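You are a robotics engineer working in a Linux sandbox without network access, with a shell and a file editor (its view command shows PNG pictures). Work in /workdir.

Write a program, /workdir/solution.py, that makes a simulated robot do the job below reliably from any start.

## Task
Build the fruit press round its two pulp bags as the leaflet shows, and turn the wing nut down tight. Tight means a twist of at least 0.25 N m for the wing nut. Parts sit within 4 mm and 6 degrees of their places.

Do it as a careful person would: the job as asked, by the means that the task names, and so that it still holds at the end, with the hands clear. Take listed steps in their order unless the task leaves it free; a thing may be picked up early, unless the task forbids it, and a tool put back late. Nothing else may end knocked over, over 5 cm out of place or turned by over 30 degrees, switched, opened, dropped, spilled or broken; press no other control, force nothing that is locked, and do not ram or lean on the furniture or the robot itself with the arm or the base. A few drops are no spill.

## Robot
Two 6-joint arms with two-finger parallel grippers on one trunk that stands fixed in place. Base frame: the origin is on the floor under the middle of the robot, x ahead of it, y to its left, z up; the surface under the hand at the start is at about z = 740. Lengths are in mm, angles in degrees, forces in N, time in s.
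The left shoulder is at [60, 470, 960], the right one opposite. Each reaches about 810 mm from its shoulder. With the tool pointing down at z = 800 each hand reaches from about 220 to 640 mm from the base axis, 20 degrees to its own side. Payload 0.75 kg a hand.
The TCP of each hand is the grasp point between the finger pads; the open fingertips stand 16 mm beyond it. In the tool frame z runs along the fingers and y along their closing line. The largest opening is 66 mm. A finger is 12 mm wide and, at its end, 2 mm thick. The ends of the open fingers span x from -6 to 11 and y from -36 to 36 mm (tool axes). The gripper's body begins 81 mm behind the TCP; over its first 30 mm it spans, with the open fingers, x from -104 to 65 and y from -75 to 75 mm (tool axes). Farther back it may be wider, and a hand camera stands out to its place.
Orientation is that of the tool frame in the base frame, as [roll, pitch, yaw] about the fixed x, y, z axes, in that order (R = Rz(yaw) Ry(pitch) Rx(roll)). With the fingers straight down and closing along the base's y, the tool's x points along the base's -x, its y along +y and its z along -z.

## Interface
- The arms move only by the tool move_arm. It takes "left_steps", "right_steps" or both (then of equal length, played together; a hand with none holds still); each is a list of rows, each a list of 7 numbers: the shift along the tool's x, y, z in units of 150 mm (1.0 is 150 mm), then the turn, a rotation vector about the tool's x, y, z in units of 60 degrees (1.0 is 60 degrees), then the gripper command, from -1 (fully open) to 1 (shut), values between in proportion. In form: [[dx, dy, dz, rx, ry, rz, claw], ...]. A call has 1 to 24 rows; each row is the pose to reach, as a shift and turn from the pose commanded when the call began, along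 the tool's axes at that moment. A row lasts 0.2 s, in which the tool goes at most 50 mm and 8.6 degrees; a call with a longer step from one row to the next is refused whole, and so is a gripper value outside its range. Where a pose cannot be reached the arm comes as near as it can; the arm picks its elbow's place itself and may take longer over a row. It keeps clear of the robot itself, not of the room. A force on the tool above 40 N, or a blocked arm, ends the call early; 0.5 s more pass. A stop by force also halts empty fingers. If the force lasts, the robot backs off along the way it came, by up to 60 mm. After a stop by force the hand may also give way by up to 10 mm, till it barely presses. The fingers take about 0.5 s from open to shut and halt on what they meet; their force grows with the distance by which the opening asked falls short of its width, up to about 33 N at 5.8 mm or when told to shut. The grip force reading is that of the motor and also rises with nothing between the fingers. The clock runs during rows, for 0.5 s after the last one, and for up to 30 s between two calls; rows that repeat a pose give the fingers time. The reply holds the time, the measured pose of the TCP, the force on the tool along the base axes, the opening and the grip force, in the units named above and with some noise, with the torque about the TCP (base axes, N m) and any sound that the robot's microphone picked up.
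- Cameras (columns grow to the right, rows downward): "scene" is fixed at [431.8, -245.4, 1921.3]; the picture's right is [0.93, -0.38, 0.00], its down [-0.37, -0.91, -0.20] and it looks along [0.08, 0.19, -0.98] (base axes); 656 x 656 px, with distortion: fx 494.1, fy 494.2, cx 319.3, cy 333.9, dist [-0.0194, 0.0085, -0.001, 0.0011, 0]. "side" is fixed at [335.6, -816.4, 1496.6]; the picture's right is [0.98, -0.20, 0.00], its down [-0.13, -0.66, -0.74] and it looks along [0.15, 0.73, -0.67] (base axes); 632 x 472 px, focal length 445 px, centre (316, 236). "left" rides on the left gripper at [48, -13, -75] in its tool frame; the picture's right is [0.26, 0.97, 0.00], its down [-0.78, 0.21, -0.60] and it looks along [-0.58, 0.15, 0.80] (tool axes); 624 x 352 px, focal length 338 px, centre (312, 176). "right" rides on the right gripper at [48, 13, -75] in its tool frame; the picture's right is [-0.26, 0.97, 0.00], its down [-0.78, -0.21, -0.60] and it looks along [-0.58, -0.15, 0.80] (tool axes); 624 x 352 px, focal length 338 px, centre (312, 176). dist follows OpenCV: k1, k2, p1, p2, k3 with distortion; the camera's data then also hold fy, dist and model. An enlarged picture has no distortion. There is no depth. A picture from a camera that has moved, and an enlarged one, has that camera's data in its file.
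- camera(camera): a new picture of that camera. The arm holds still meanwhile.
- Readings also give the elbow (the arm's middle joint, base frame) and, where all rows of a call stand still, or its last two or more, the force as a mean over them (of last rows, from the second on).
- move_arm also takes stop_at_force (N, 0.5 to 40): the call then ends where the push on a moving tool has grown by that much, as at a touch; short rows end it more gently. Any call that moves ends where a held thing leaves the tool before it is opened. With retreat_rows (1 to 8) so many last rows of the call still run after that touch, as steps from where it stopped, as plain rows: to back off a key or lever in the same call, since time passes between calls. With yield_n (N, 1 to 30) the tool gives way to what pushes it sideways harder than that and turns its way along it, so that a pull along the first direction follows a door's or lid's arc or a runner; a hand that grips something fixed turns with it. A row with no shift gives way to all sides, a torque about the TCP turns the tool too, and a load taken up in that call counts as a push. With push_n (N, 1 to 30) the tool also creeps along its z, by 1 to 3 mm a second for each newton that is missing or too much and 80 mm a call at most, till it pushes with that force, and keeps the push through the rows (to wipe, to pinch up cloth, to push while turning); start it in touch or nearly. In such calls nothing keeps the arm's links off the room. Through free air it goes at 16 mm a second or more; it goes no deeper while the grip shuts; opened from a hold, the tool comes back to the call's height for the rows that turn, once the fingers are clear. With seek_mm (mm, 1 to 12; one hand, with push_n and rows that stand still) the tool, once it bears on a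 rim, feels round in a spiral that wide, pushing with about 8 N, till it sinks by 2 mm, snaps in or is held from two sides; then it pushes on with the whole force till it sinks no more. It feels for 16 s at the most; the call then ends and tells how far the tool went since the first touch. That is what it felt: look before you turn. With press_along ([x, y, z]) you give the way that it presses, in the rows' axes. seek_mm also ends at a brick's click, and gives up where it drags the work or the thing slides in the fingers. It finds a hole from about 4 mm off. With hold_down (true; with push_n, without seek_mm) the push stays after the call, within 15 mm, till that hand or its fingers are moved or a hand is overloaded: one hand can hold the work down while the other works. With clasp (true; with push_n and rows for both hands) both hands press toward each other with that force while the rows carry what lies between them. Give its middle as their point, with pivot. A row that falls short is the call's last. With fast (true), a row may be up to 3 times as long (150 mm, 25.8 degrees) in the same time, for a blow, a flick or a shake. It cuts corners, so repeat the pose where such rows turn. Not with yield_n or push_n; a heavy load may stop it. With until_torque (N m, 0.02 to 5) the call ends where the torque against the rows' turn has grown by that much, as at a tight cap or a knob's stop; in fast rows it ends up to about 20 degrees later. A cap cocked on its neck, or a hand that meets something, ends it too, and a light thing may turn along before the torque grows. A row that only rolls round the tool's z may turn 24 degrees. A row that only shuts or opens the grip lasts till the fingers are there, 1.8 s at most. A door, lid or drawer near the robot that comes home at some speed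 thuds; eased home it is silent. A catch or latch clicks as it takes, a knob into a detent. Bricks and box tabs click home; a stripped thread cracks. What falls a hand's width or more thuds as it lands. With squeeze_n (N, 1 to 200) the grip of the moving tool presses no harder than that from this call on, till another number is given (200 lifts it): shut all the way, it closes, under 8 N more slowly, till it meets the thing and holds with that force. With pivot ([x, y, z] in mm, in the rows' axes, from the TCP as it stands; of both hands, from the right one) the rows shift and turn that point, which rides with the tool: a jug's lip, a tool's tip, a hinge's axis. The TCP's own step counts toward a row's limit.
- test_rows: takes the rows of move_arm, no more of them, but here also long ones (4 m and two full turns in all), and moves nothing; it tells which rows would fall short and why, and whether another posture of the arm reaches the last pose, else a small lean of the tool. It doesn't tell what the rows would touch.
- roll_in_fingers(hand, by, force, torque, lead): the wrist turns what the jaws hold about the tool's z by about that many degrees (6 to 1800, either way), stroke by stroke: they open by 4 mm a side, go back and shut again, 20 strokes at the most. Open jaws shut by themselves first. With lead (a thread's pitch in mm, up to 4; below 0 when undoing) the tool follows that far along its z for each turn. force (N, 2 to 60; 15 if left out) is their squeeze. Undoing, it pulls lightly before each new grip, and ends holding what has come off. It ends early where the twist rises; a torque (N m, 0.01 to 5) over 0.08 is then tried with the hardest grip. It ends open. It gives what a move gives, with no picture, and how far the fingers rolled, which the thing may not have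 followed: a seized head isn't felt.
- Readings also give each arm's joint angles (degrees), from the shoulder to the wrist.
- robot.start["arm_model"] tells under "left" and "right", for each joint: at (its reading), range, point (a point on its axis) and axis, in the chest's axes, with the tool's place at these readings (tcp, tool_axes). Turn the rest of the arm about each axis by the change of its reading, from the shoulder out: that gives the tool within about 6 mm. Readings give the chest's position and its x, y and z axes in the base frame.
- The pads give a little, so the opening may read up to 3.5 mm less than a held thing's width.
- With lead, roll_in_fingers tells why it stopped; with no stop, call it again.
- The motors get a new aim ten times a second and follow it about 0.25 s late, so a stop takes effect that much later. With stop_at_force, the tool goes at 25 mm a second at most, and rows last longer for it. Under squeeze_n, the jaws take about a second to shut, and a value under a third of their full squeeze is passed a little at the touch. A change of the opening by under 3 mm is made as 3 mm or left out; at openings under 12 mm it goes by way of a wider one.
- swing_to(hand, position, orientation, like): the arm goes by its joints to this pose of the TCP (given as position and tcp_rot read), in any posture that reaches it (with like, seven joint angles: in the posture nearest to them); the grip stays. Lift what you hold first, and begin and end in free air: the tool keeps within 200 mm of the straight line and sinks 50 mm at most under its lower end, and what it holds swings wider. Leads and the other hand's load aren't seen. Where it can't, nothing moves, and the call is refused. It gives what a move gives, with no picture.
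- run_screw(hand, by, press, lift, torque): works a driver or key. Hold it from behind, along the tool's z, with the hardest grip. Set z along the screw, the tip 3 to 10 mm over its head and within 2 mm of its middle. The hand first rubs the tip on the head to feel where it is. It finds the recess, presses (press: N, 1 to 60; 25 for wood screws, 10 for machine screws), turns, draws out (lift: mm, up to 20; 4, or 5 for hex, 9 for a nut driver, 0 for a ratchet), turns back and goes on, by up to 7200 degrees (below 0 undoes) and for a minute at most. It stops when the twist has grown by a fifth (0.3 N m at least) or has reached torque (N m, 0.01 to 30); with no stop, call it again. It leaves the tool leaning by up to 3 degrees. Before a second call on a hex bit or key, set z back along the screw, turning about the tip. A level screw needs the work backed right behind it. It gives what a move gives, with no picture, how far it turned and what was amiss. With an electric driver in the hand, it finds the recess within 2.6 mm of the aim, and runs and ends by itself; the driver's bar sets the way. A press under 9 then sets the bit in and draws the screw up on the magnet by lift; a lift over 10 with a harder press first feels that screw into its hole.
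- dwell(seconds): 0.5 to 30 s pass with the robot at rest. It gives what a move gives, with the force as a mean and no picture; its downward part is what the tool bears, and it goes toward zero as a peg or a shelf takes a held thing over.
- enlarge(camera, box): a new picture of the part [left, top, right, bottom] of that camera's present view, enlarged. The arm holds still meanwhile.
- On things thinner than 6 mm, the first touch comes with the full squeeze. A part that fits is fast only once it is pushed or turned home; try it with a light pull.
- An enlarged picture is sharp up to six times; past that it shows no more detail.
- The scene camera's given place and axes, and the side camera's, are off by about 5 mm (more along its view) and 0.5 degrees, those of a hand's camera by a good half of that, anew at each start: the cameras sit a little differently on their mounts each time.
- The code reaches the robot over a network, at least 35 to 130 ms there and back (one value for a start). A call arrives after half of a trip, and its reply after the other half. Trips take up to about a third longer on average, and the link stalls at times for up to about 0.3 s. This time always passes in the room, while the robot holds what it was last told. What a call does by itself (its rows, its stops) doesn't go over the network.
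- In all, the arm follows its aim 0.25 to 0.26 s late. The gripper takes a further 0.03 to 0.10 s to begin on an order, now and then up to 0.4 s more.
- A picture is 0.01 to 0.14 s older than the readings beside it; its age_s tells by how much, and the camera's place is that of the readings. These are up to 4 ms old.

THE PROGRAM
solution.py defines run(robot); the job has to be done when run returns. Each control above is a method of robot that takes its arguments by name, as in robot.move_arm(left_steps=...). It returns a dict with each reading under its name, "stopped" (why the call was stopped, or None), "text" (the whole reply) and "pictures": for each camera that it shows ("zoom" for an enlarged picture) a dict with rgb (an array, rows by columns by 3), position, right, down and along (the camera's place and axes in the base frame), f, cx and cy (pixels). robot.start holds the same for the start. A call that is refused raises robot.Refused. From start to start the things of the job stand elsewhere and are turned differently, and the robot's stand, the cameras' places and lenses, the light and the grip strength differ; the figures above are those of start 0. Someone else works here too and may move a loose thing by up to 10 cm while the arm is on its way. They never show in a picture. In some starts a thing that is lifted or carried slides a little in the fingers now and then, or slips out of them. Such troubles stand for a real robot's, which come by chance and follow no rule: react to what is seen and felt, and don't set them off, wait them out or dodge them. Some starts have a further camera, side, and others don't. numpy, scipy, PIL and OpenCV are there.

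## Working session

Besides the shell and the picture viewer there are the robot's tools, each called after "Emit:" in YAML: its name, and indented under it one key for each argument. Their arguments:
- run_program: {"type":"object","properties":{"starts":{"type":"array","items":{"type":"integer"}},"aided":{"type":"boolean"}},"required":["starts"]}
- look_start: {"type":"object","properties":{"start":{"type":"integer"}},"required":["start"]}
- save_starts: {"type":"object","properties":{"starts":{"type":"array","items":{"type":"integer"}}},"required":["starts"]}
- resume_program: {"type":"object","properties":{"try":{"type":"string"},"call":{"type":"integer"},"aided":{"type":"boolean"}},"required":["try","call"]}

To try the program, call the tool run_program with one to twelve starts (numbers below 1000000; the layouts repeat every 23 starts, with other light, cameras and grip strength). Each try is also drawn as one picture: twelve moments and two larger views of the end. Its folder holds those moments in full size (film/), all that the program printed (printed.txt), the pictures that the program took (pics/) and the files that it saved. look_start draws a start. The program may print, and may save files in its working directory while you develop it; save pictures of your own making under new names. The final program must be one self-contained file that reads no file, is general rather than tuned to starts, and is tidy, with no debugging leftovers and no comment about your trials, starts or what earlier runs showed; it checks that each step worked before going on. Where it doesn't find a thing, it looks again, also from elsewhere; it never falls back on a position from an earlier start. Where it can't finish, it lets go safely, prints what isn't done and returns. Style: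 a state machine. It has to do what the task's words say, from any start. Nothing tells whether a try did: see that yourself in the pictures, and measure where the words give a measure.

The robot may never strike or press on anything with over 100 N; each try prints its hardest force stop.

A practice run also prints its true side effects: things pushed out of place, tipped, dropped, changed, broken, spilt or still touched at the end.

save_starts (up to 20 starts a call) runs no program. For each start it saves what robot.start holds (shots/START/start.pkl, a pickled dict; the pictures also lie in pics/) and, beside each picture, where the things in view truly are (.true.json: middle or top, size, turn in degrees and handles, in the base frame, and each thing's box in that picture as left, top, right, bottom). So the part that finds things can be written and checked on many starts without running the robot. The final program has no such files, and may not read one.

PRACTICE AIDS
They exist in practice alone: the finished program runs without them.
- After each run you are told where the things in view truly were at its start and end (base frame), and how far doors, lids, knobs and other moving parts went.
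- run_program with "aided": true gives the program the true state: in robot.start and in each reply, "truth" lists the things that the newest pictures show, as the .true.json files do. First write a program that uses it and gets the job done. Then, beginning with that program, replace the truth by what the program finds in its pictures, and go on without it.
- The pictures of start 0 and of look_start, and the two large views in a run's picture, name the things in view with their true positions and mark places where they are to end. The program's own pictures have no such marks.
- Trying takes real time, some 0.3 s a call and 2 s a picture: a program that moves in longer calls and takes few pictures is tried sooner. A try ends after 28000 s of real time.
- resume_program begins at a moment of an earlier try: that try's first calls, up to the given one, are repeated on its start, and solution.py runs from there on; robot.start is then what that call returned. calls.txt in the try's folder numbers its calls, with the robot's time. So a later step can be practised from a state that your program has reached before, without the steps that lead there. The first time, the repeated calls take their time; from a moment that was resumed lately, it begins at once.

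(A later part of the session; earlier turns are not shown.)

```bash
cd /workdir && cat src/20_kit.py && sed -n 1,140p src/10_geometry.py && cat tools_sub.py build.sh tmp/m_exp.py rs.py
```

```text
# ---------------------------------------------------------------- the bench

TABLE, MAT, RACK, FLOOR, SPINDLE_TOP = 740.0, 752.0, 776.0, 818.0, 982.0
MAT_OUTLINE = oblong(330, 860) + [-50, 0]
SOCKETS = [oblong(39.4, 19.2) + [38.2 + x, 258.2 + y] for x in (-33, 33) for y in range(-92, 93, 46)]

GROUND = Solids.box((-255, 600), (-590, 590), (TABLE - 40, TABLE)) + Solids.prism(MAT_OUTLINE, TABLE - 10, MAT)
RACK_SOLID = Solids.union(Solids.prism(outline, MAT - 10, RACK) for outline in SOCKETS)
BENCH = GROUND + RACK_SOLID
BENCH_EDGES = Edges.union([Edges.wall(MAT_OUTLINE, 0, MAT, "top", 16),
                           *(Edges.wall(outline, 0, RACK, "top", 14) for outline in SOCKETS)])
OTHER_EDGES = Edges.union([Edges.wall(oblong(900, 1180) + [195, 0], 0, TABLE, "top", 30),
                           Edges.wall(MAT_OUTLINE, TABLE, MAT, "foot", 16),
                           *(Edges.wall(outline, MAT, RACK, "foot sides", 14) for outline in SOCKETS),
                           *(Edges.wall(oblong(31.4, 11.4)[::-1] + outline.mean(0), 0, RACK, "top", 14)
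                             for outline in SOCKETS)])
# The counter beside the table and the leaflet's stand, with room for what lies on them.
FURNITURE = Solids.box((-300, 600), (-900, -600), (700, 830)) + Solids.box((370, 600), (-320, 320), (700, 1050))
"""Builds the fruit press round its two pulp bags and turns the wing nut down tight.

Lengths are in mm and angles in degrees. The world frame has its z along the
spindle, its x away from the spout, and the heights of the robot's base frame.
A pose is a 4 x 4 matrix; most functions also take stacks of poses.
"""
import copy
import enum
import functools
import itertools

import cv2
import numpy as np
from scipy.spatial import ConvexHull
from scipy.spatial.transform import Rotation

X, Y, Z = np.eye(3)


class Trouble(Exception):
    """A step did not work out."""


class Stopped(Trouble):
    """A move ended early."""


class OutOfReach(Trouble):
    """An arm cannot take up a pose."""


# ---------------------------------------------------------------- poses

def unit(v):
    v = np.asarray(v, float)
    return v / (np.linalg.norm(v, axis=-1, keepdims=True) + 1e-12)


def rot(v):
    """Rotation matrices for rotation vectors."""
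    v = np.radians(np.asarray(v, float))
    angle = np.linalg.norm(v, axis=-1)[..., None, None]
    K = np.zeros(v.shape + (3,))
    K[..., 2, 1], K[..., 0, 2], K[..., 1, 0] = v[..., 0], v[..., 1], v[..., 2]
    K = K - K.swapaxes(-1, -2)
    return np.eye(3) + np.sinc(angle / np.pi) * K + np.sinc(angle / (2 * np.pi)) ** 2 / 2 * (K @ K)


def pose(R=np.eye(3), p=(0, 0, 0)):
    R, p = np.asarray(R, float), np.asarray(p, float)
    T = np.zeros(np.broadcast_shapes(R.shape[:-2], p.shape[:-1]) + (4, 4))
    T[..., :3, :3], T[..., :3, 3], T[..., 3, 3] = R, p, 1
    return T


def shift(p):
    return pose(p=p)


def turn(axis, angle):
    return pose(rot(np.multiply.outer(angle, axis)))


def inv(T):
    R = T[..., :3, :3].swapaxes(-1, -2)
    return pose(R, -(R @ T[..., :3, 3:])[..., 0])


def motion(d):
    """The pose for six numbers: a shift and a rotation vector."""
    d = np.asarray(d, float)
    return pose(rot(d[..., 3:]), d[..., :3])


def twist(T):
    """The six numbers of a pose; the inverse of motion."""
    v = Rotation.from_matrix(T[..., :3, :3].reshape(-1, 3, 3)).as_rotvec(degrees=True)
    return np.concatenate([T[..., :3, 3], v.reshape(T.shape[:-2] + (3,))], -1)


def apply(T, points):
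    return points @ T[..., :3, :3].swapaxes(-1, -2) + T[..., None, :3, 3]


def heading(angle):
    angle = np.radians(angle)
    return np.stack([np.cos(angle), np.sin(angle), 0 * angle], -1)


AROUND = heading(np.arange(0, 360, 18))


def azimuth(v):
    return np.degrees(np.arctan2(v[..., 1], v[..., 0]))


def angle_between(a, b):
    return np.degrees(np.arccos(np.clip((unit(a) * unit(b)).sum(-1), -1, 1)))


def between(A, B, parts):
    """Poses on the straight way from A to B."""
    return A @ motion(np.multiply.outer(parts, twist(inv(A) @ B)))


def gone(A, B):
    """How far one pose is from another, in mm and degrees together."""
    return np.linalg.norm(twist(inv(A) @ B))


def spread(sigmas):
    return np.diag(np.square(np.asarray(sigmas, float)))


def carried(covariance, T):
    """The covariance of a small motion of the frame T, told in the frame in which T is given."""
    A = np.kron(np.eye(2), T[:3, :3])
    A[:3, 3:] = np.radians(np.cross(T[:3, 3], T[:3, :3].T).T)
    return A @ covariance @ A.T


# ---------------------------------------------------------------- shapes

class Solids:
    """Convex bodies, each given by its planes and its corners, with a ball that holds it."""
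    PLANES, CORNERS = 16, 28

    def __init__(self, planes=np.zeros((0, PLANES, 4)), corners=np.zeros((0, CORNERS, 3)), margin=0.0):
        self.planes, self.corners = planes, corners
        middle = (corners.min(1) + corners.max(1)) / 2
        radius = np.linalg.norm(corners - middle[:, None], axis=2).max(1, initial=0)
        self.balls = np.c_[middle, radius + 2 * max(margin, 3)]
        self.sides = 1 + np.c_[(planes[:, 1:] == planes[:, :1]).all(2), np.ones(len(planes), bool)].argmax(1)

    @classmethod
    def hull(cls, points):
        planes = np.unique(ConvexHull(points).equations.round(4), axis=0)
        assert len(planes) <= cls.PLANES and len(points) <= cls.CORNERS
        return cls(np.resize(planes, (1, cls.PLANES, 4)), np.resize(points, (1, cls.CORNERS, 3)).astype(float))

def sub(p,a,b,n=1):
    p=p if '/' in p or p.endswith('.py') else __import__('glob').glob(f'/workdir/src/{p}*.py')[0]
    s=open(p).read(); assert s.count(a)>=1,(p,a); open(p,'w').write(s.replace(a,b) if n==0 else s.replace(a,b,n))
def swap(p,start,end,new):
    """replace from the text start up to (not including) the text end"""
    p=p if '/' in p or p.endswith('.py') else __import__('glob').glob(f'/workdir/src/{p}*.py')[0]
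    s=open(p).read(); i=s.index(start); j=s.index(end,i+1) if end else len(s); open(p,'w').write(s[:i]+new+s[j:])
#!/bin/bash
# usage: build.sh [extra dev files]; lib.py = the sources alone, solution.py = sources + extras
cd /workdir; cat src/*.py > lib.py; cat lib.py "$@" > solution.py
def main(b):
    s=which(b.cell.robot); D.cap=2200
    if s==32: D.cap=900; b.jobs=LEAFLET[12:14]; Builder.crank=lambda b:State.FINISH
    b.run()
"""load a state of a run: b=state(run,start,call)"""
import sys,os,pickle,time,numpy as np,warnings; warnings.simplefilter('ignore')
os.makedirs('/workdir/tmp/rs',exist_ok=True); os.chdir('/workdir/tmp/rs')
exec(compile(open('/workdir/lib.py').read()+open('/workdir/devlog.py').read(),'sol.py','exec'),globals())
print=_print
def state(run,start,call,name=None):
    f=f'/workdir/runs/{run:03d}_start{start}'
    class R:
        class Refused(Exception): pass
    r=R(); r.start=pickle.load(open(f+'/start.pkl','rb')); b=Builder(r); S=pickle.load(open(f+'/states.pkl','rb'))
    key=[k for k in S if k[0]<=call and name in (None,k[1])][-1]; restore(b,S[key]); b.jobs=list(LEAFLET[len(LEAFLET)-S[key]['left']:]); b.key=key
    return b
def show(b):
    g=Grasps.of(b.job.kind); b.rate_grasps()
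    for a,v in b.values.items():
        print(a.hand,np.isfinite(v).sum(),'of',len(v),' | '.join(f'{v[i]:.1f} w{g.widths[i]:.0f} pad{apply(g.poses[0,i],PAD[None])[0].round()} dir{g.poses[0,i,:3,2].round(1)} x{g.poses[0,i,:3,0].round(1)}'.replace(' -0.',' 0').replace('. ',' ').replace('  ',' ') for i in ranked(v,60)[::12]))
import glob,json
def picture(run,start,index):
    fs=[f for f in sorted(glob.glob(f'/workdir/runs/{run:03d}_start{start}/pics/*.png'),key=lambda f:int(f.split('/')[-1].split('_')[0])) if not f.split('/')[-1].startswith('000')]
    p=json.load(open(fs[index-1][:-4]+'.json')); p['rgb']=cv2.imread(fs[index-1])[...,::-1]; p['index']=index; return p
def fit_of(run,start,n):
    f=[f for f in pickle.load(open(f'/workdir/runs/{run:03d}_start{start}/data.pkl','rb'))['fits'] if f['n']==n][0]; views=[]
    for v in f['views']:
        w=View.of(picture(run,start,v['index']),v['T'],Solids(*[a.astype(float) for a in v['cover']])); w.doubt=v['doubt']; views.append(w)
    return f,views,[Part(KIND[k],T) for k,T in f['built']]
```

```bash
cd /workdir && cat src/25_parts.py && cat devlog.py
```

```text
# ---------------------------------------------------------------- the parts

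class Kind:
    """A sort of part, in a frame about its middle whose z is up in the finished press.

    shape: its convex pieces and its visible edges. weight: in kg. tint: ranges of redness and yellowness
    next to wood. rests: the directions that may point up. twins: the turns that leave it as it is.
    pinches: where the jaws can take it, each as closing line, middle, width and merit; the fingers
    may lean about the closing line by any multiple of lean. contrast: how clearly its edges show.
    """

    def __init__(self, name, count, shape, weight, tint, rests, twins, pinches, lean=10, contrast=1.0):
        self.name, self.count, self.weight, self.pinches = name, count, weight, pinches
        self.lean, self.contrast = lean, contrast
        self.tint, self.twins = np.array(tint), np.array(twins)
        pieces, self.edges = shape
        self.solids = Solids.union(map(Solids.hull, pieces))
        self.core = self.solids.grown(-0.8 if len(pieces) > 1 else -3.5)
        self.points, self.normals = skin(pieces, 240)
        self.corners = np.unique(np.concatenate(pieces), axis=0)
        self.outline = np.vstack([self.corners, self.edges.points[::max(1, len(self.edges) // 44)]])
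        self.dots = np.vstack([self.outline, self.points[::2]])
        self.rests = [self.resting(unit(up)) for up in rests]

    def resting(self, up):
        """The pose in which the part lies on the mat with that side up."""
        R = Rotation.align_vectors([Z], [up])[0].as_matrix()
        return pose(R, (MAT - (self.corners @ up).min()) * Z)

    def matches(self, view, points):
        """Which of the points show this kind's colour in a view."""
        tints = view.colours(points)[:, None, 1:] - view.wood
        return ((tints > self.tint[:, ::2]) & (tints < self.tint[:, 1::2])).all(2).any(1)


class Part:
    def __init__(self, kind, T, quality=1.0):
        self.kind, self.pose, self.quality = kind, T, quality

    @property
    def solids(self):
        return self.kind.solids.at(self.pose)

    @property
    def core(self):
        return self.kind.core.at(self.pose)

    @property
    def edges(self):
        return self.kind.edges.at(self.pose)

    @property
    def middle(self):
        return self.pose[:3, 3]

    @property
    def points(self):
        return apply(self.pose, np.vstack([self.kind.points, self.kind.edges.points]))


def bodies(parts):
    return Solids.union(part.solids for part in parts)


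def spins(count, *flips):
    """The turns about z, and the half turns about other axes, that leave a shape as it is."""
    return [turn(Z, 360 * i / count) @ flip
            for flip in (np.eye(4), *(turn(axis, 180) for axis in flips)) for i in range(count)]


def plain(outline, height, rounding):
    """A prism; its rounded edges make it look smaller than it is."""
    piece = prism(outline, -height / 2, height / 2)
    return [piece], Edges.hull(piece * (1 - np.asarray(rounding) / np.ptp(piece, axis=0)))


def bore(radius, low, high, count=12):
    return Edges.wall(circle(radius, count)[::-1], low, high, "top foot")


def base_shape():
    """The pan with its slotted ring and its spindle, in the world frame."""
    outer, inner = (circle(apothem / np.cos(np.radians(18)), 10) for apothem in (67.8, 52.6))
    spout = np.array([(-104, 16, 806), (-128.8, 8.1, 793.8), (-128.8, -8.1, 793.8), (-104, -16, 806)])
    pieces = [prism(circle(106, 14), 780, 809), prism(outer, 800, FLOOR), prism(circle(7.2, 12), FLOOR, SPINDLE_TOP),
              np.vstack([spout, spout * [1, 1, 0] + 785 * Z]),
              *(prism(circle(11, 8) + 92 * heading(a)[:2], MAT, 785) for a in (60, 180, 300))]
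    return pieces, Edges.union([
        Edges.wall(outer, 0, FLOOR + 1, "top"), Edges.wall(inner, 0, FLOOR - 0.3, "top"),
        Edges.wall(circle(104, 64), 0, 809, "top", 12), Edges.wall(circle(99, 64)[::-1], 0, 809, "top", 12),
        Edges.wall(circle(7, 24), FLOOR + 10, SPINDLE_TOP - 4, "sides", 10),
        *(Edges.line(a, b, Z, normal, 6) for a, b, normal in zip(spout, spout[1:], (Y, -X, -Y)))])


def sleeve_shape():
    return ring(8, 9.6, -40, 40, 8), Edges.wall(circle(9.4, 16), -40, 40, step=12) + bore(8, -40, 40, 16)


def hoop_shape():
    edges = Edges.wall(circle(71.6, 40), -9.5, 9.5, step=12) + bore(55.8, 5, 9.5, 40)
    return ring(55.8, 72, -9.5, 9.5, 20), edges


def plate_shape():
    pieces, edges = plain(oblong(72, 34), 12, (0.2, 0.2, 0.8))
    return pieces, edges + Edges.wall(circle(8.5, 12)[::-1], 0, 5.6, "top") + Edges.wall(circle(8.5, 12), -5.6, 0, "foot")


def nut_shape():
    wing = np.array([(x, s * y, z) for x, y, *zs in ((14, 7.2, -7.3, 12.6), (45, 4.9, 7.3, 23))
                     for z in zs for s in (1, -1)])
    pieces = [prism(circle(17, 14), -13, 13), wing, wing * [-1, -1, 1]]
    edges = Edges.union([Edges.wall(circle(17, 20), -13, 13), bore(7.5, -13, 13, 10), *map(Edges.hull, pieces[1:])])
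    return pieces, edges[Solids.union(map(Solids.hull, pieces)).distance(edges.points) > -1]


def across_segment(radius, cut, zs):
    """Pinches from the flat to the round side of a segment; off its middle they squeeze it out."""
    ys = (0, 10, -10, 15, -15, 19, -19)
    widths = [np.sqrt(radius ** 2 - max(abs(y) - 5, 0) ** 2) - cut for y in ys]
    return [(X, ((width + cut - radius) / 2, y, z), width, -(y / 11) ** 2) for y, width in zip(ys, widths) for z in zs]


WOOD, MIRROR = [(-0.25, 0.25, -0.14, 1)], [(-1, 0.2, -1, 1)]
RED, PULP, IRON = [(0.28, 2, -1, 1), (-0.2, 2, -1, -0.14)], [(-0.08, 0.7, -1, -0.14)], [(-1, 0.0, -1, -0.11)]

BASE = Kind("base", 1, base_shape(), 1.0, RED, [], spins(1), [])
SLEEVE = Kind("sleeve", 1, sleeve_shape(), 0.03, MIRROR, [Z, X], spins(18, X),
              [(X, (0, 0, z), 19, 0) for z in (0, 14, 24, 31)], 90, 0.78)
STAVE = Kind("stave", 10, plain(oblong(10, 30), 120, 1.05), 0.025, WOOD,
             [X, Z, Y, (1, 0, 1.1), (0, 1, 1.2), (1, 0.45, 0), (1, 0, 0.3)], spins(2, X),
             [(Y, (0, 0, z), 30, merit) for z, merit in ((0, 0), (25, 0), (42, 0), (52, 0), (55, -1))]
             + [(X, (0, y, z), 10, -y / 10) for y in (0, 8) for z in (0, 25, 42, 52)])
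HOOP = Kind("hoop", 1, hoop_shape(), 0.12, RED, [Z], spins(24),
            [(X, (63.9, 0, z), 16.2, merit) for z, merit in ((-1, 0), (3, -1))])
BAG = Kind("bag", 2, plain(segment(50.9, 11.9), 86, (0.7, 3.4, 5.6)), 0.15, PULP, [Z, X, -X, (-1, 0.2, 0), (-1, 0.45, 0)], spins(1, X),
           across_segment(50.9, 11.9, (0, 20, 31)), contrast=0.92)
BOARD = Kind("board", 2, plain(segment(51.7, 8.5), 22, (0.8, 1, 1.1)), 0.05, WOOD,
             [Z, (0.45, 0, 1), (-0.45, 0, 1), (0, 0.45, 1), (0, -0.45, 1)], spins(1, X),
             across_segment(51.7, 8.5, (0, 4))
             + [(Z, (x, y, 0), 22, -1) for x, y in ((10, 0), (-11, 0), (-11, 36), (2, 25))])
BLOCK = Kind("block", 2, plain(oblong(22, 80), 24, 0.8), 0.03, WOOD, [Z, Y], spins(2, X),
             [(axis, y * Y + side * np.cross(axis, Y), width, -y / 30)
              for axis, width in ((X, 22), (Z, 24)) for y in (0, 18, 31) for side in (0, 4)])
PLATE = Kind("plate", 1, plate_shape(), 0.15, IRON, [Z], spins(2, X),
             [(Y, (x, 0, 0), 34, -x / 15) for x in (0, 14, 27)] + [(Z, (26, 0, 0), 12, -2)])
NUT = Kind("nut", 1, nut_shape(), 0.1, RED, [Z, Y, -Z, (0.4, 0, 1), (0, 0.4, 1)], spins(2),
           [(Y, (0, 0, z), 34, 0) for z in (-5, 0, 5)] + [(Y, (33, 0, 10), 12, -2), (Z, (0, 11, 0), 26, -1)])
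KINDS = (HOOP, BAG, NUT, PLATE, BOARD, BLOCK, SLEEVE, STAVE)


# ======================================================================== development only
import pickle, time, os, traceback, sys
np.set_printoptions(precision=1, suppress=True, linewidth=250)
class D: move={}; cap=1e9; log=None; pics=0; time=0; calls=0; servo=[]; n=0; fits=[]; robot=None; states={}; real={}
def LOG(*a):
    if D.log is None: D.log=open('log.txt','w',buffering=1)
    print(f'{D.time:.0f}s c{D.calls} u{time.process_time():.0f}',*a,file=D.log)
class Spy:
    def __init__(s,r): s.r=r; s.start=r.start; s.Refused=r.Refused
    def __getattr__(s,name):
        f=getattr(s.r,name)
        def g(**k):
            if D.time>D.cap: raise Enough()
            t0=time.time()
            try: r=f(**k)
            except s.Refused as e: LOG('REFUSED',name,e); raise
            if name=='swing_to': LOG('  swing_to',np.round(k['like']),r[k['hand']+'_joint angles'])
            D.calls+=1; D.real[name]=D.real.get(name,0)+time.time()-t0; D.time=r.get('time',D.time); D.reply=r
            if name in('camera','enlarge'):
                D.pics+=1
                for p in r['pictures'].values(): p['index']=D.pics
            else: D.move=r
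            if r.get('stopped'): LOG('STOPPED',name,r['stopped'],[(r.get(h+'_moment'),r.get(h+'_contact_force')) for h in HANDS])
            return r
        return g
def wrap(owner,name,after=None,before=None):
    f=owner[name] if isinstance(owner,dict) else getattr(owner,name)
    def g(*a,**k):
        b=before(*a,**k) if before else None
        r=f(*a,**k)
        try:
            if after: after(r,b,*a,**k)
        except Exception: LOG('LOGGING',traceback.format_exc()[-300:])
        return r
    if isinstance(owner,dict): owner[name]=g
    else: setattr(owner,name,g)
_of=View.of.__func__
def _of2(cls,picture,*a,**k):
    v=_of(cls,picture,*a,**k); v.index=picture.get('index'); return v
View.of=classmethod(_of2)
def tile(view,part,guess,cover,size=300):
    d=np.linalg.norm(part.middle-view.eye); radius=np.linalg.norm(part.kind.corners,axis=1).max()+18
    k=max(size/(2*radius*view.focal/d),size/view.size[0]); c=np.clip(view.project(part.middle),np.minimum(size/2/k,view.size/2),np.maximum(view.size-size/2/k,view.size/2))
    M=np.array([[k,0,size/2-k*c[0]],[0,k,size/2-k*c[1]]])
    im=cv2.warpAffine((255*(np.clip(view.image[...,::-1]-12,0,255)/255)**.75).astype(np.uint8),M,(size,size))
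    e=part.kind.edges.at(part.pose); L=D.cell.built[0].edges
    for e,col,cv in ((e,(0,255,0),cover+part.kind.core.at(part.pose)),(L,(255,128,0),cover.grown(-1)+part.solids)):
        e=e[view.shown(e,cv)]
        for a,b in zip(view.project(e.points-.4*e.halves),view.project(e.points+.4*e.halves)):
            cv2.line(im,tuple(((M@[*a,1])*16).astype(int).tolist()),tuple(((M@[*b,1])*16).astype(int).tolist()),col,1,cv2.LINE_AA,4)
    cv2.putText(im,f'{D.n}/{getattr(view,"index","")} q{part.quality:.2f}',(3,14),0,.45,(255,255,255),1)
    return im
def _measured(r,b,cell,part,views,frame,sigmas,wide,cover,others=()):
    D.cell=cell; D.n+=1; who=sys._getframe(2).f_code.co_name
    LOG(f'  fit{D.n} {who} {part.kind.name} q{r.quality:.2f} views',[getattr(v,'index',None) for v in views],'d',twist(inv(frame)@r.pose@inv(part.pose)@frame),'at',r.middle)
    os.makedirs('fits',exist_ok=True)
    if views: cv2.imwrite(f'fits/{D.n:03d}.jpg',np.hstack([tile(v,r,part,cover) for v in views]),[1,88])
    D.fits.append(dict(n=D.n,who=who,kind=part.kind.name,guess=part.pose,pose=r.pose,q=r.quality,frame=frame,sigmas=sigmas,wide=wide,cover=(cover.planes.astype(np.float32),cover.corners.astype(np.float32)) if who!='close_in' else None,built=[(p.kind.name,p.pose) for p in cell.built],
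        views=[dict(index=getattr(v,'index',None),T=v.T,doubt=v.doubt,q=getattr(v,'q',None),opening=getattr(v,'opening',None),cover=(v.cover.planes.astype(np.float32),v.cover.corners.astype(np.float32))) for v in views],arms=[(a.q,a.opening,a.tool) for a in cell.arms]))
wrap(Cell,'measure',_measured)
_refine=locate_camera
def _located(r,T0,view,*a):
    LOG(f'    cam {getattr(view,"index","top")}',*((f'q{r.quality:.2f} n{r.count}',r.d[:3],r.d[3:].round(2).tolist()) if r else ['none']))
wrap(globals(),'locate_camera',_located)
def _zoomed(r,T0,cell,*a):
    if np.abs(T0-cell.press).max()>1e-6: LOG('    PRESS MOVED to',twist(cell.press)[[0,1,5]])
wrap(Cell,'press_zoom',_zoomed,lambda cell,*a:cell.press.copy())
_solve=Fit.solve
def _solve2(f,*a,**k):
    r=_solve(f,*a,**k)
    if f.edges is BASE.edges: LOG(f'    pan q{f.quality:.2f} n{f.count}',f.d[[0,1,5]])
    return r
Fit.solve=_solve2
def _glided(r,q0,arm,*tools,**k):
    want=arm.joints(tools[-1],arm.q); aim=joints_near(arm.hand,arm.q,arm.aim)
    D.servo.append(dict(hand=arm.hand,q0=q0,want=want,aim=aim,q=arm.q,weight=arm.slack.weight,kind=arm.load and arm.load.kind.name,free=k.get('free',True),legs=len(tools),time=D.time,state=arm.slack.state.copy(),force=D.move[arm.hand+'_contact_force'],op='glide'))
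    foot=PAD if not arm.load else apply(arm.load.pose,arm.load.kind.corners)[np.argsort(apply(arm.held.pose,arm.load.kind.corners)[:,2])[:len(arm.load.kind.corners)//2]].mean(0)
    LOG(f'  glide {arm.hand[0]}{"" if k.get("free",True) else "*"} {np.linalg.norm(arm.tool[:3,3]-arm.calibration.tool(q0)[:3,3]):.0f}mm miss',arm.miss(tools[-1],foot),'F',np.round(D.move[arm.hand+'_contact_force']),*(['M',D.move[arm.hand+'_moment']] if 'until_torque' in k else []),f'open {arm.opening}')
wrap(Arm,'glide',_glided,lambda arm,*a,**k:arm.q.copy())
def _swung(r,q0,arm,*stops):
    q=stops[-1]
    D.servo.append(dict(hand=arm.hand,q0=q0,want=q,aim=joints_near(arm.hand,arm.q,arm.aim),q=arm.q,weight=arm.slack.weight,kind=arm.load and arm.load.kind.name,free=True,time=D.time,op='swing'))
    LOG(f'  swing {arm.hand[0]}',q.round().astype(int),len(stops),'err',arm.q-q)
wrap(Arm,'swing',_swung,lambda arm,*a:arm.q.copy())
wrap(Arm,'set_jaws',lambda r,b,arm,o,*a,**k:LOG(f'  jaws {arm.hand[0]} {o:.0f} -> {arm.opening} force',D.move.get(arm.hand+'_finger_force')))
def _surveyed(r,b,cell,*a):
    LOG('survey',' '.join(f'{p.kind.name[:3]}{p.middle.round().astype(int).tolist()}q{p.quality*100:.0f}'.replace(', ',',') for p in cell.loose))
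    for a in cell.arms: LOG('cal',a.hand,a.calibration.values[6:12],a.calibration.values[16:])
wrap(Cell,'survey',_surveyed)
def _finder(r,b,f,top,views,parts):
    D.finder=f
wrap(Finder,'__init__',_finder)
def _top(r,b,cell,*a):
    f=D.finder; im=(255*(np.clip(f.top.image[...,::-1]-12,0,255)/255)**.8).astype(np.uint8)
    for p in f.parts:
        e=p.kind.edges.at(p.pose); e=e[f.top.shown(e,p.kind.core.at(p.pose))]
        cv2.polylines(im,f.top.project(e.points[:,None]+e.halves[:,None]*[[.5],[-.5]]).round().astype(np.int32),False,(0,255,0),1)
    cv2.imwrite(f'survey{D.pics}.jpg',cv2.rotate(im,cv2.ROTATE_90_COUNTERCLOCKWISE))
    pickle.dump(dict(scene=cell.scene,pics=D.pics,built=[(p.kind.name,p.pose) for p in cell.built],loose=[(p.kind.name,p.pose,p.quality) for p in cell.loose],views=[dict(index=v.index,T=v.T,doubt=v.doubt,cover=(v.cover.planes,v.cover.corners)) for v in f.views[1:]]),open(f'survey{D.pics}.pkl','wb')); D.finder=None
wrap(Cell,'survey',_top)
wrap(globals(),'look_at_nut',lambda r,b,cell,t:LOG(f'NUT asked {t:.0f} went {r:.0f} z {cell.built[-1].middle[2]:.2f} yaw {azimuth(cell.built[-1].pose[:,0]):.0f} gap {thread_left(cell):.2f}'))
wrap(globals(),'plan_twisting',lambda r,b,*a:LOG('TWIST',r[0].hand,'dir',r[1][:3,2],'x',r[1][:3,0],'q',r[2].q[0].round(),'angle',r[3]))
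wrap(globals(),'plan_cranking',lambda r,b,*a:LOG('CRANK',r[0].hand,r[1],r[2].round()))
wrap(globals(),'twist_nut',lambda r,b,*a:LOG('TWISTED hand %.0f nut %.0f resisted %s'%r))
def _seated(r,T0,arm,T):
    who=sys._getframe(2).f_code.co_name
    if who=='examine': LOG('  EXAMINED moved',twist(shift(-PAD)@arm.load.pose@inv(T0)@shift(PAD)),'pad',apply(inv(arm.load.pose),PAD[None])[0])
wrap(globals(),'seat',_seated,lambda arm,T:arm.load.pose.copy())
def _examined(r,b,cell,arm):
    D.n+=1; os.makedirs('fits',exist_ok=True); cv2.imwrite(f'fits/{D.n:03d}.jpg',np.hstack([tile(v,arm.held,arm.held,Solids()) for v in D.lv[-4:]]),[1,88]); LOG(f'  fit{D.n} examine')
D.lv=[]
wrap(globals(),'load_views',lambda r,b,*a:setattr(D,'lv',D.lv[-2:]+r))
wrap(globals(),'examine',_examined)
wrap(globals(),'standing_out',lambda r,b,*a:LOG('  STANDING OUT',azimuth(np.array(r[:3])).round()))
wrap(globals(),'inspect',lambda r,b,cell,part:LOG('  MISFIT',r.kind.name,np.round(misfit(r,part.pose),2).tolist(),twist(shift(-part.middle)@r.pose@pose(part.pose[:3,:3].T))))
class Enough(BaseException): pass
def describe(p):
    if isinstance(p,tuple): return 'pass '+describe(p[1])
    if isinstance(p,Nudge): return f'nudge {"TIP " if p.tips else "top " if p.touch[2]<-3 else "side "}{p.part.kind.name}{p.part.middle.round()} {p.arm.hand} tip{apply(p.tool,FINGERTIP[None])[0].round()} dir{p.tool[:3,2].round(2).tolist()} stroke{p.stroke.round()} to{p.outcome[:3,3].round()} score {p.score:.1f}'
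    if isinstance(p,Taking): return f'take {p.part.kind.name}{p.part.middle.round()} {p.arm.hand} w{p.width:.0f} pad{apply(p.grasp,PAD[None])[0].round()} dir{p.tool[:3,2].round(2).tolist()} q{p.q.round()} way{p.way.shifts[1].round()} then {p.taker and p.taker.hand} score {p.score:.1f} skew {np.linalg.norm(twist(inv(p.grasp)@p.approach)[3:]):.0f}'
    if isinstance(p,Putting): return f'put {p.goal[:3,3].round()} drop {p.drop} q{p.way_in.q[0].round()} in{p.way_in.shifts.round().tolist()} back{p.way_back.shifts[1].round()} score {p.score:.1f}'
    return str(p)
def snapshot(b):
    c=b.cell; P=lambda ps:[(p.kind.name,p.pose,p.quality) for p in ps]
    return dict(calls=D.calls,left=len(b.jobs),loose=P(c.loose),built=P(c.built),scene=c.scene,close_up=c.close_up,whole={k:(v[:,:,:0] if k=='rgb' else v) for k,v in c.robot.start['pictures']['scene'].items()},
        arms=[dict(aim=a.aim,q=a.q,claw=a.claw,opening=a.opening,width=a.width,cal=dict(a.calibration.__dict__),slack={k:np.copy(v) for k,v in a.slack.__dict__.items() if k!='hand'},load=a.load and P([a.load])[0]) for a in c.arms])
for _s in State:
    if _s is not State.END:
        def _before(b,_s=_s):
            D.cell=b.cell; LOG(_s.name,b.jobs and b.job.kind.name,describe(b.plan) if _s.name in('PICK','HAND_OVER','PUT','NUDGE','ADJUST') else '')
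            if b.cell.scene is not None: D.states[D.calls,_s.name]=snapshot(b)
        def _state(b,f=getattr(Builder,_s.name.lower()),before=_before):
            try: before(b)
            except Exception: LOG('LOGGING',traceback.format_exc()[-300:])
            try: return f(b)
            except Trouble as e:
                if 'sent' in str(e) or 'reach' in str(e): LOG('  q',[a.q.round() for a in b.cell.arms],[f.name for f in traceback.extract_tb(e.__traceback__)])
                raise
            except Exception: LOG(traceback.format_exc()); raise
        setattr(Builder,_s.name.lower(),_state)
_print=print
def print(*a,**k):
    _print(*a,**k)
    if 'file' not in k: LOG('PRINT',*a)
def main(builder): builder.run()
def resume_from(robot): return None
def run(robot):
    try:
        spy=Spy(robot); src=resume_from(robot)
        if src:
            folder,call=src[:2]; folder='/workdir/runs/'+folder; D.time=robot.start.get('time',0)
            spy.start=pickle.load(open(folder+'/start.pkl' if os.path.exists(folder+'/start.pkl') else '/workdir/shots/%s/start.pkl'%folder.split('start')[1],'rb'))
        pickle.dump({k:v for k,v in spy.start.items() if k!='truth'},open('start.pkl','wb'))
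        b=Builder(spy)
        if src:
            S=pickle.load(open(folder+'/states.pkl','rb')); key=[k for k in S if k[0]==call][-1]; restore(b,S[key]); b.jobs=b.jobs[len(b.jobs)-S[key]['left']:]; D.calls=call; D.state=State[key[1]]; b.jobs and b.rate_grasps()
        main(b)
    except Enough: _print('cut off'); LOG('cut off')
    except Exception: LOG(traceback.format_exc()); _print(traceback.format_exc()[-600:])
    finally:
        pickle.dump(dict(servo=D.servo,fits=D.fits),open('data.pkl','wb')); pickle.dump(D.states,open('states.pkl','wb'))
        _print(f'time {D.time:.0f} calls {D.calls} pics {D.pics} cpu {time.process_time():.0f}'); LOG({k:round(v) for k,v in D.real.items()})
KIND={k.name:k for k in KINDS+(BASE,)}
def restore(b,s):
    c=b.cell; P=lambda ps:[Part(KIND[n],np.array(T),q) for n,T,q in ps]
    c.loose,c.built,c.scene=P(s['loose']),P(s['built']),s['scene']; c.close_up=s['close_up']; c.stands=RACK_SOLID+FURNITURE+TRUNK.at(s['arms'][0]['cal']['base'])
    for a,t in zip(c.arms,s['arms']):
        a.aim,a.q,a.claw,a.opening,a.width=t['aim'],t['q'],t['claw'],t['opening'],t['width']; a.calibration.__dict__.update(t['cal']); a.slack.__dict__.update(t['slack']); a.slack.weight=float(a.slack.weight)
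        a.load=t['load'] and P([t['load']])[0]
```

```bash
cd /workdir && grep -h "TWIST\|NUT asked" runs/024_start48/log.txt runs/024_start56/log.txt runs/024_start72/log.txt | grep -v "^.*asked 0 " | cut -c1-150 | grep -v "asked 1[0-9][0-9]\|asked 2[0-9][0-9]"; grep -h "TWIST " runs/02[0-3]*/log.txt | awk '{print $NF}' | sort | uniq -c
```

```text
1713s c1301 u147 TWIST right dir [ 1.  -0.  -0.2] x [-0.2  0.  -1. ] q [ 35.  31.  94. -53. -37.  45.] angle 70.0
1740s c1320 u148 NUT asked 70 went 70 z 977.57 yaw -5 gap 0.63
1740s c1320 u148 TWISTED hand 70 nut 70 resisted False
1740s c1320 u148 TWIST left dir [ 1.  -0.  -0.2] x [-0.2 -0.  -1. ] q [ 62.  45.  66.  87. -57. -73.] angle 70.0
1781s c1343 u149 NUT asked 70 went 70 z 977.17 yaw -75 gap 0.23
1781s c1343 u149 TWISTED hand 70 nut 70 resisted False
1781s c1343 u150 TWIST right dir [-1.  -0.  -0.2] x [ 0.2  0.  -1. ] q [ 26.  53.  51. -95. -78.  79.] angle 70.0
1822s c1367 u151 NUT asked 70 went 70 z 977.22 yaw -145 gap 0.27
1822s c1367 u151 TWISTED hand 70 nut 70 resisted False
1822s c1367 u151 TWIST right dir [-1.   0.  -0.2] x [ 0.2 -0.  -1. ] q [ 49.  28.  98.  31. -30. -21.] angle 50.0
1851s c1385 u152 NUT asked 50 went 50 z 976.46 yaw 165 gap -0.48
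1851s c1385 u152 TWISTED hand 50 nut 50 resisted False
1851s c1385 u152 TWIST left dir [-1.  -0.  -0.2] x [ 0.2  0.  -1. ] q [ 60.  40.  76.  77. -47. -65.] angle 70.0
1891s c1408 u153 NUT asked 70 went 70 z 976.34 yaw 95 gap -0.61
1891s c1408 u153 TWISTED hand 70 nut 70 resisted False
1891s c1408 u153 TWIST right dir [ 1.  -0.  -0.2] x [-0.2 -0.  -1. ] q [ 27.  45.  67. -90. -67.  72.] angle 70.0
1932s c1431 u155 NUT asked 70 went 60 z 976.16 yaw 35 gap -0.79
1932s c1431 u155 TWISTED hand 70 nut 60 resisted False
1932s c1431 u155 TWIST right dir [ 1.  -0.  -0.2] x [-0.2  0.  -1. ] q [ 48.  28.  98.  30. -30. -20.] angle 50.0
1961s c1449 u156 NUT asked 31 went 8 z 976.29 yaw 27 gap -0.65
1961s c1449 u156 TWISTED hand 31 nut 8 resisted True
1961s c1449 u156 TWIST right dir [ 1.   0.  -0.2] x [-0.2 -0.  -1. ] q [ 52.  30.  95.  50. -35. -36.] angle 40.0
1986s c1470 u157 NUT asked 26 went 4 z 976.30 yaw 23 gap -0.65
1986s c1470 u157 TWISTED hand 26 nut 4 resisted True
1659s c1277 u137 TWIST right dir [ 1.  -0.  -0.2] x [-0.2 -0.  -1. ] q [ 35.  31.  92. -58. -38.  45.] angle 70.0
1690s c1295 u138 NUT asked 70 went 70 z 977.93 yaw -3 gap 1.04
1690s c1295 u138 TWISTED hand 70 nut 70 resisted False
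1690s c1295 u139 TWIST left dir [ 0.8  0.  -0.6] x [-0.6 -0.  -0.8] q [ 59.  49.  43. -51.  62.  73.] angle 70.0
1727s c1316 u140 NUT asked 70 went 70 z 977.58 yaw -73 gap 0.69
1727s c1316 u140 TWISTED hand 70 nut 70 resisted False
1727s c1316 u140 TWIST right dir [-1.   0.  -0.2] x [ 0.2  0.  -1. ] q [ 26.  56.  45. -98. -79.  79.] angle 70.0
1764s c1337 u141 NUT asked 70 went 70 z 977.25 yaw -144 gap 0.36
1764s c1337 u141 TWISTED hand 70 nut 70 resisted False
1764s c1337 u141 TWIST right dir [-1.   0.  -0.2] x [ 0.2  0.  -1. ] q [ 48.  29.  97.  25. -29. -21.] angle 50.0
1797s c1358 u142 NUT asked 50 went 50 z 976.94 yaw 167 gap 0.05
1797s c1358 u142 TWISTED hand 50 nut 50 resisted False
1797s c1358 u143 TWIST left dir [-0.8 -0.  -0.6] x [ 0.6  0.  -0.8] q [ 57.  42.  56. -49.  49.  69.] angle 70.0
1835s c1379 u144 NUT asked 70 went 70 z 976.63 yaw 97 gap -0.25
1835s c1379 u144 TWISTED hand 70 nut 70 resisted False
1835s c1379 u144 TWIST right dir [ 1.  -0.  -0.2] x [-0.2 -0.  -1. ] q [ 27.  47.  63. -93. -68.  71.] angle 70.0
1874s c1401 u145 NUT asked 70 went 70 z 976.19 yaw 27 gap -0.70
1874s c1401 u145 TWISTED hand 70 nut 70 resisted False
1874s c1401 u145 TWIST right dir [ 1.  -0.  -0.2] x [-0.2 -0.  -1. ] q [ 52.  30.  94.  49. -34. -40.] angle 40.0
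1908s c1420 u146 NUT asked 39 went 18 z 976.36 yaw 9 gap -0.53
1908s c1420 u146 TWISTED hand 39 nut 18 resisted False
1908s c1420 u146 TWIST left dir [ 1.   0.  -0.2] x [-0.2 -0.  -1. ] q [ 64.  59.  39.  97. -71. -81.] angle 70.0
1952s c1445 u148 NUT asked 39 went 8 z 976.12 yaw -6 gap -0.77
1952s c1445 u148 TWISTED hand 39 nut 8 resisted True
1952s c1445 u148 TWIST left dir [ 1.   0.  -0.2] x [-0.2 -0.  -1. ] q [ 63.  46.  66.  87. -55. -68.] angle 70.0
1977s c1467 u149 NUT asked 40 went 2 z 976.05 yaw -21 gap -0.84
1977s c1467 u149 TWISTED hand 40 nut 2 resisted True
1656s c1336 u138 NUT asked 55 went 46 z 987.76 yaw 164 gap 10.65
1764s c1386 u142 TWIST left dir [-0.6  0.  -0.8] x [ 0.8 -0.  -0.6] q [ 47.  28.  73. -27.  47.  39.] angle 70.0
1797s c1407 u143 NUT asked 70 went 70 z 977.88 yaw 92 gap 0.77
1797s c1407 u143 TWISTED hand 70 nut 70 resisted False
1797s c1407 u143 TWIST right dir [ 1.  -0.  -0.2] x [-0.2 -0.  -1. ] q [ 36.  57.  43. -95. -55.  88.] angle 60.0
1835s c1431 u144 NUT asked 60 went 60 z 977.35 yaw 32 gap 0.23
1835s c1431 u144 TWISTED hand 60 nut 60 resisted False
1835s c1431 u145 TWIST left dir [ 1.  -0.  -0.2] x [-0.2 -0.  -1. ] q [ 61.  57.  43.  98. -89. -81.] angle 70.0
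1875s c1454 u146 NUT asked 70 went 70 z 977.22 yaw -38 gap 0.10
1875s c1454 u146 TWISTED hand 70 nut 70 resisted False
1875s c1454 u146 TWIST left dir [ 1.  -0.  -0.2] x [-0.2 -0.  -1. ] q [ 42.  23. 107.   5. -30.  -6.] angle 70.0
1900s c1476 u147 NUT asked 70 went 70 z 976.71 yaw -108 gap -0.40
1900s c1476 u147 TWISTED hand 70 nut 70 resisted False
1900s c1476 u147 TWIST right dir [-0.8 -0.  -0.6] x [ 0.6  0.  -0.8] q [ 44.  48.  45.  36.  41. -42.] angle 50.0
1940s c1499 u148 NUT asked 50 went 50 z 976.36 yaw -158 gap -0.76
1940s c1499 u148 TWISTED hand 50 nut 50 resisted False
1940s c1499 u149 TWIST left dir [-1.   0.  -0.2] x [ 0.2  0.  -1. ] q [ 61.  48.  62.  95. -78. -73.] angle 70.0
1983s c1522 u150 NUT asked 70 went 48 z 976.10 yaw 155 gap -1.01
1983s c1522 u150 TWISTED hand 70 nut 48 resisted False
1983s c1522 u150 TWIST left dir [-0.6  0.  -0.8] x [ 0.8 -0.  -0.6] q [ 45.  27.  74. -21.  43.  28.] angle 70.0
2010s c1544 u152 NUT asked 42 went 8 z 976.55 yaw 147 gap -0.56
2010s c1544 u152 TWISTED hand 42 nut 8 resisted True
```

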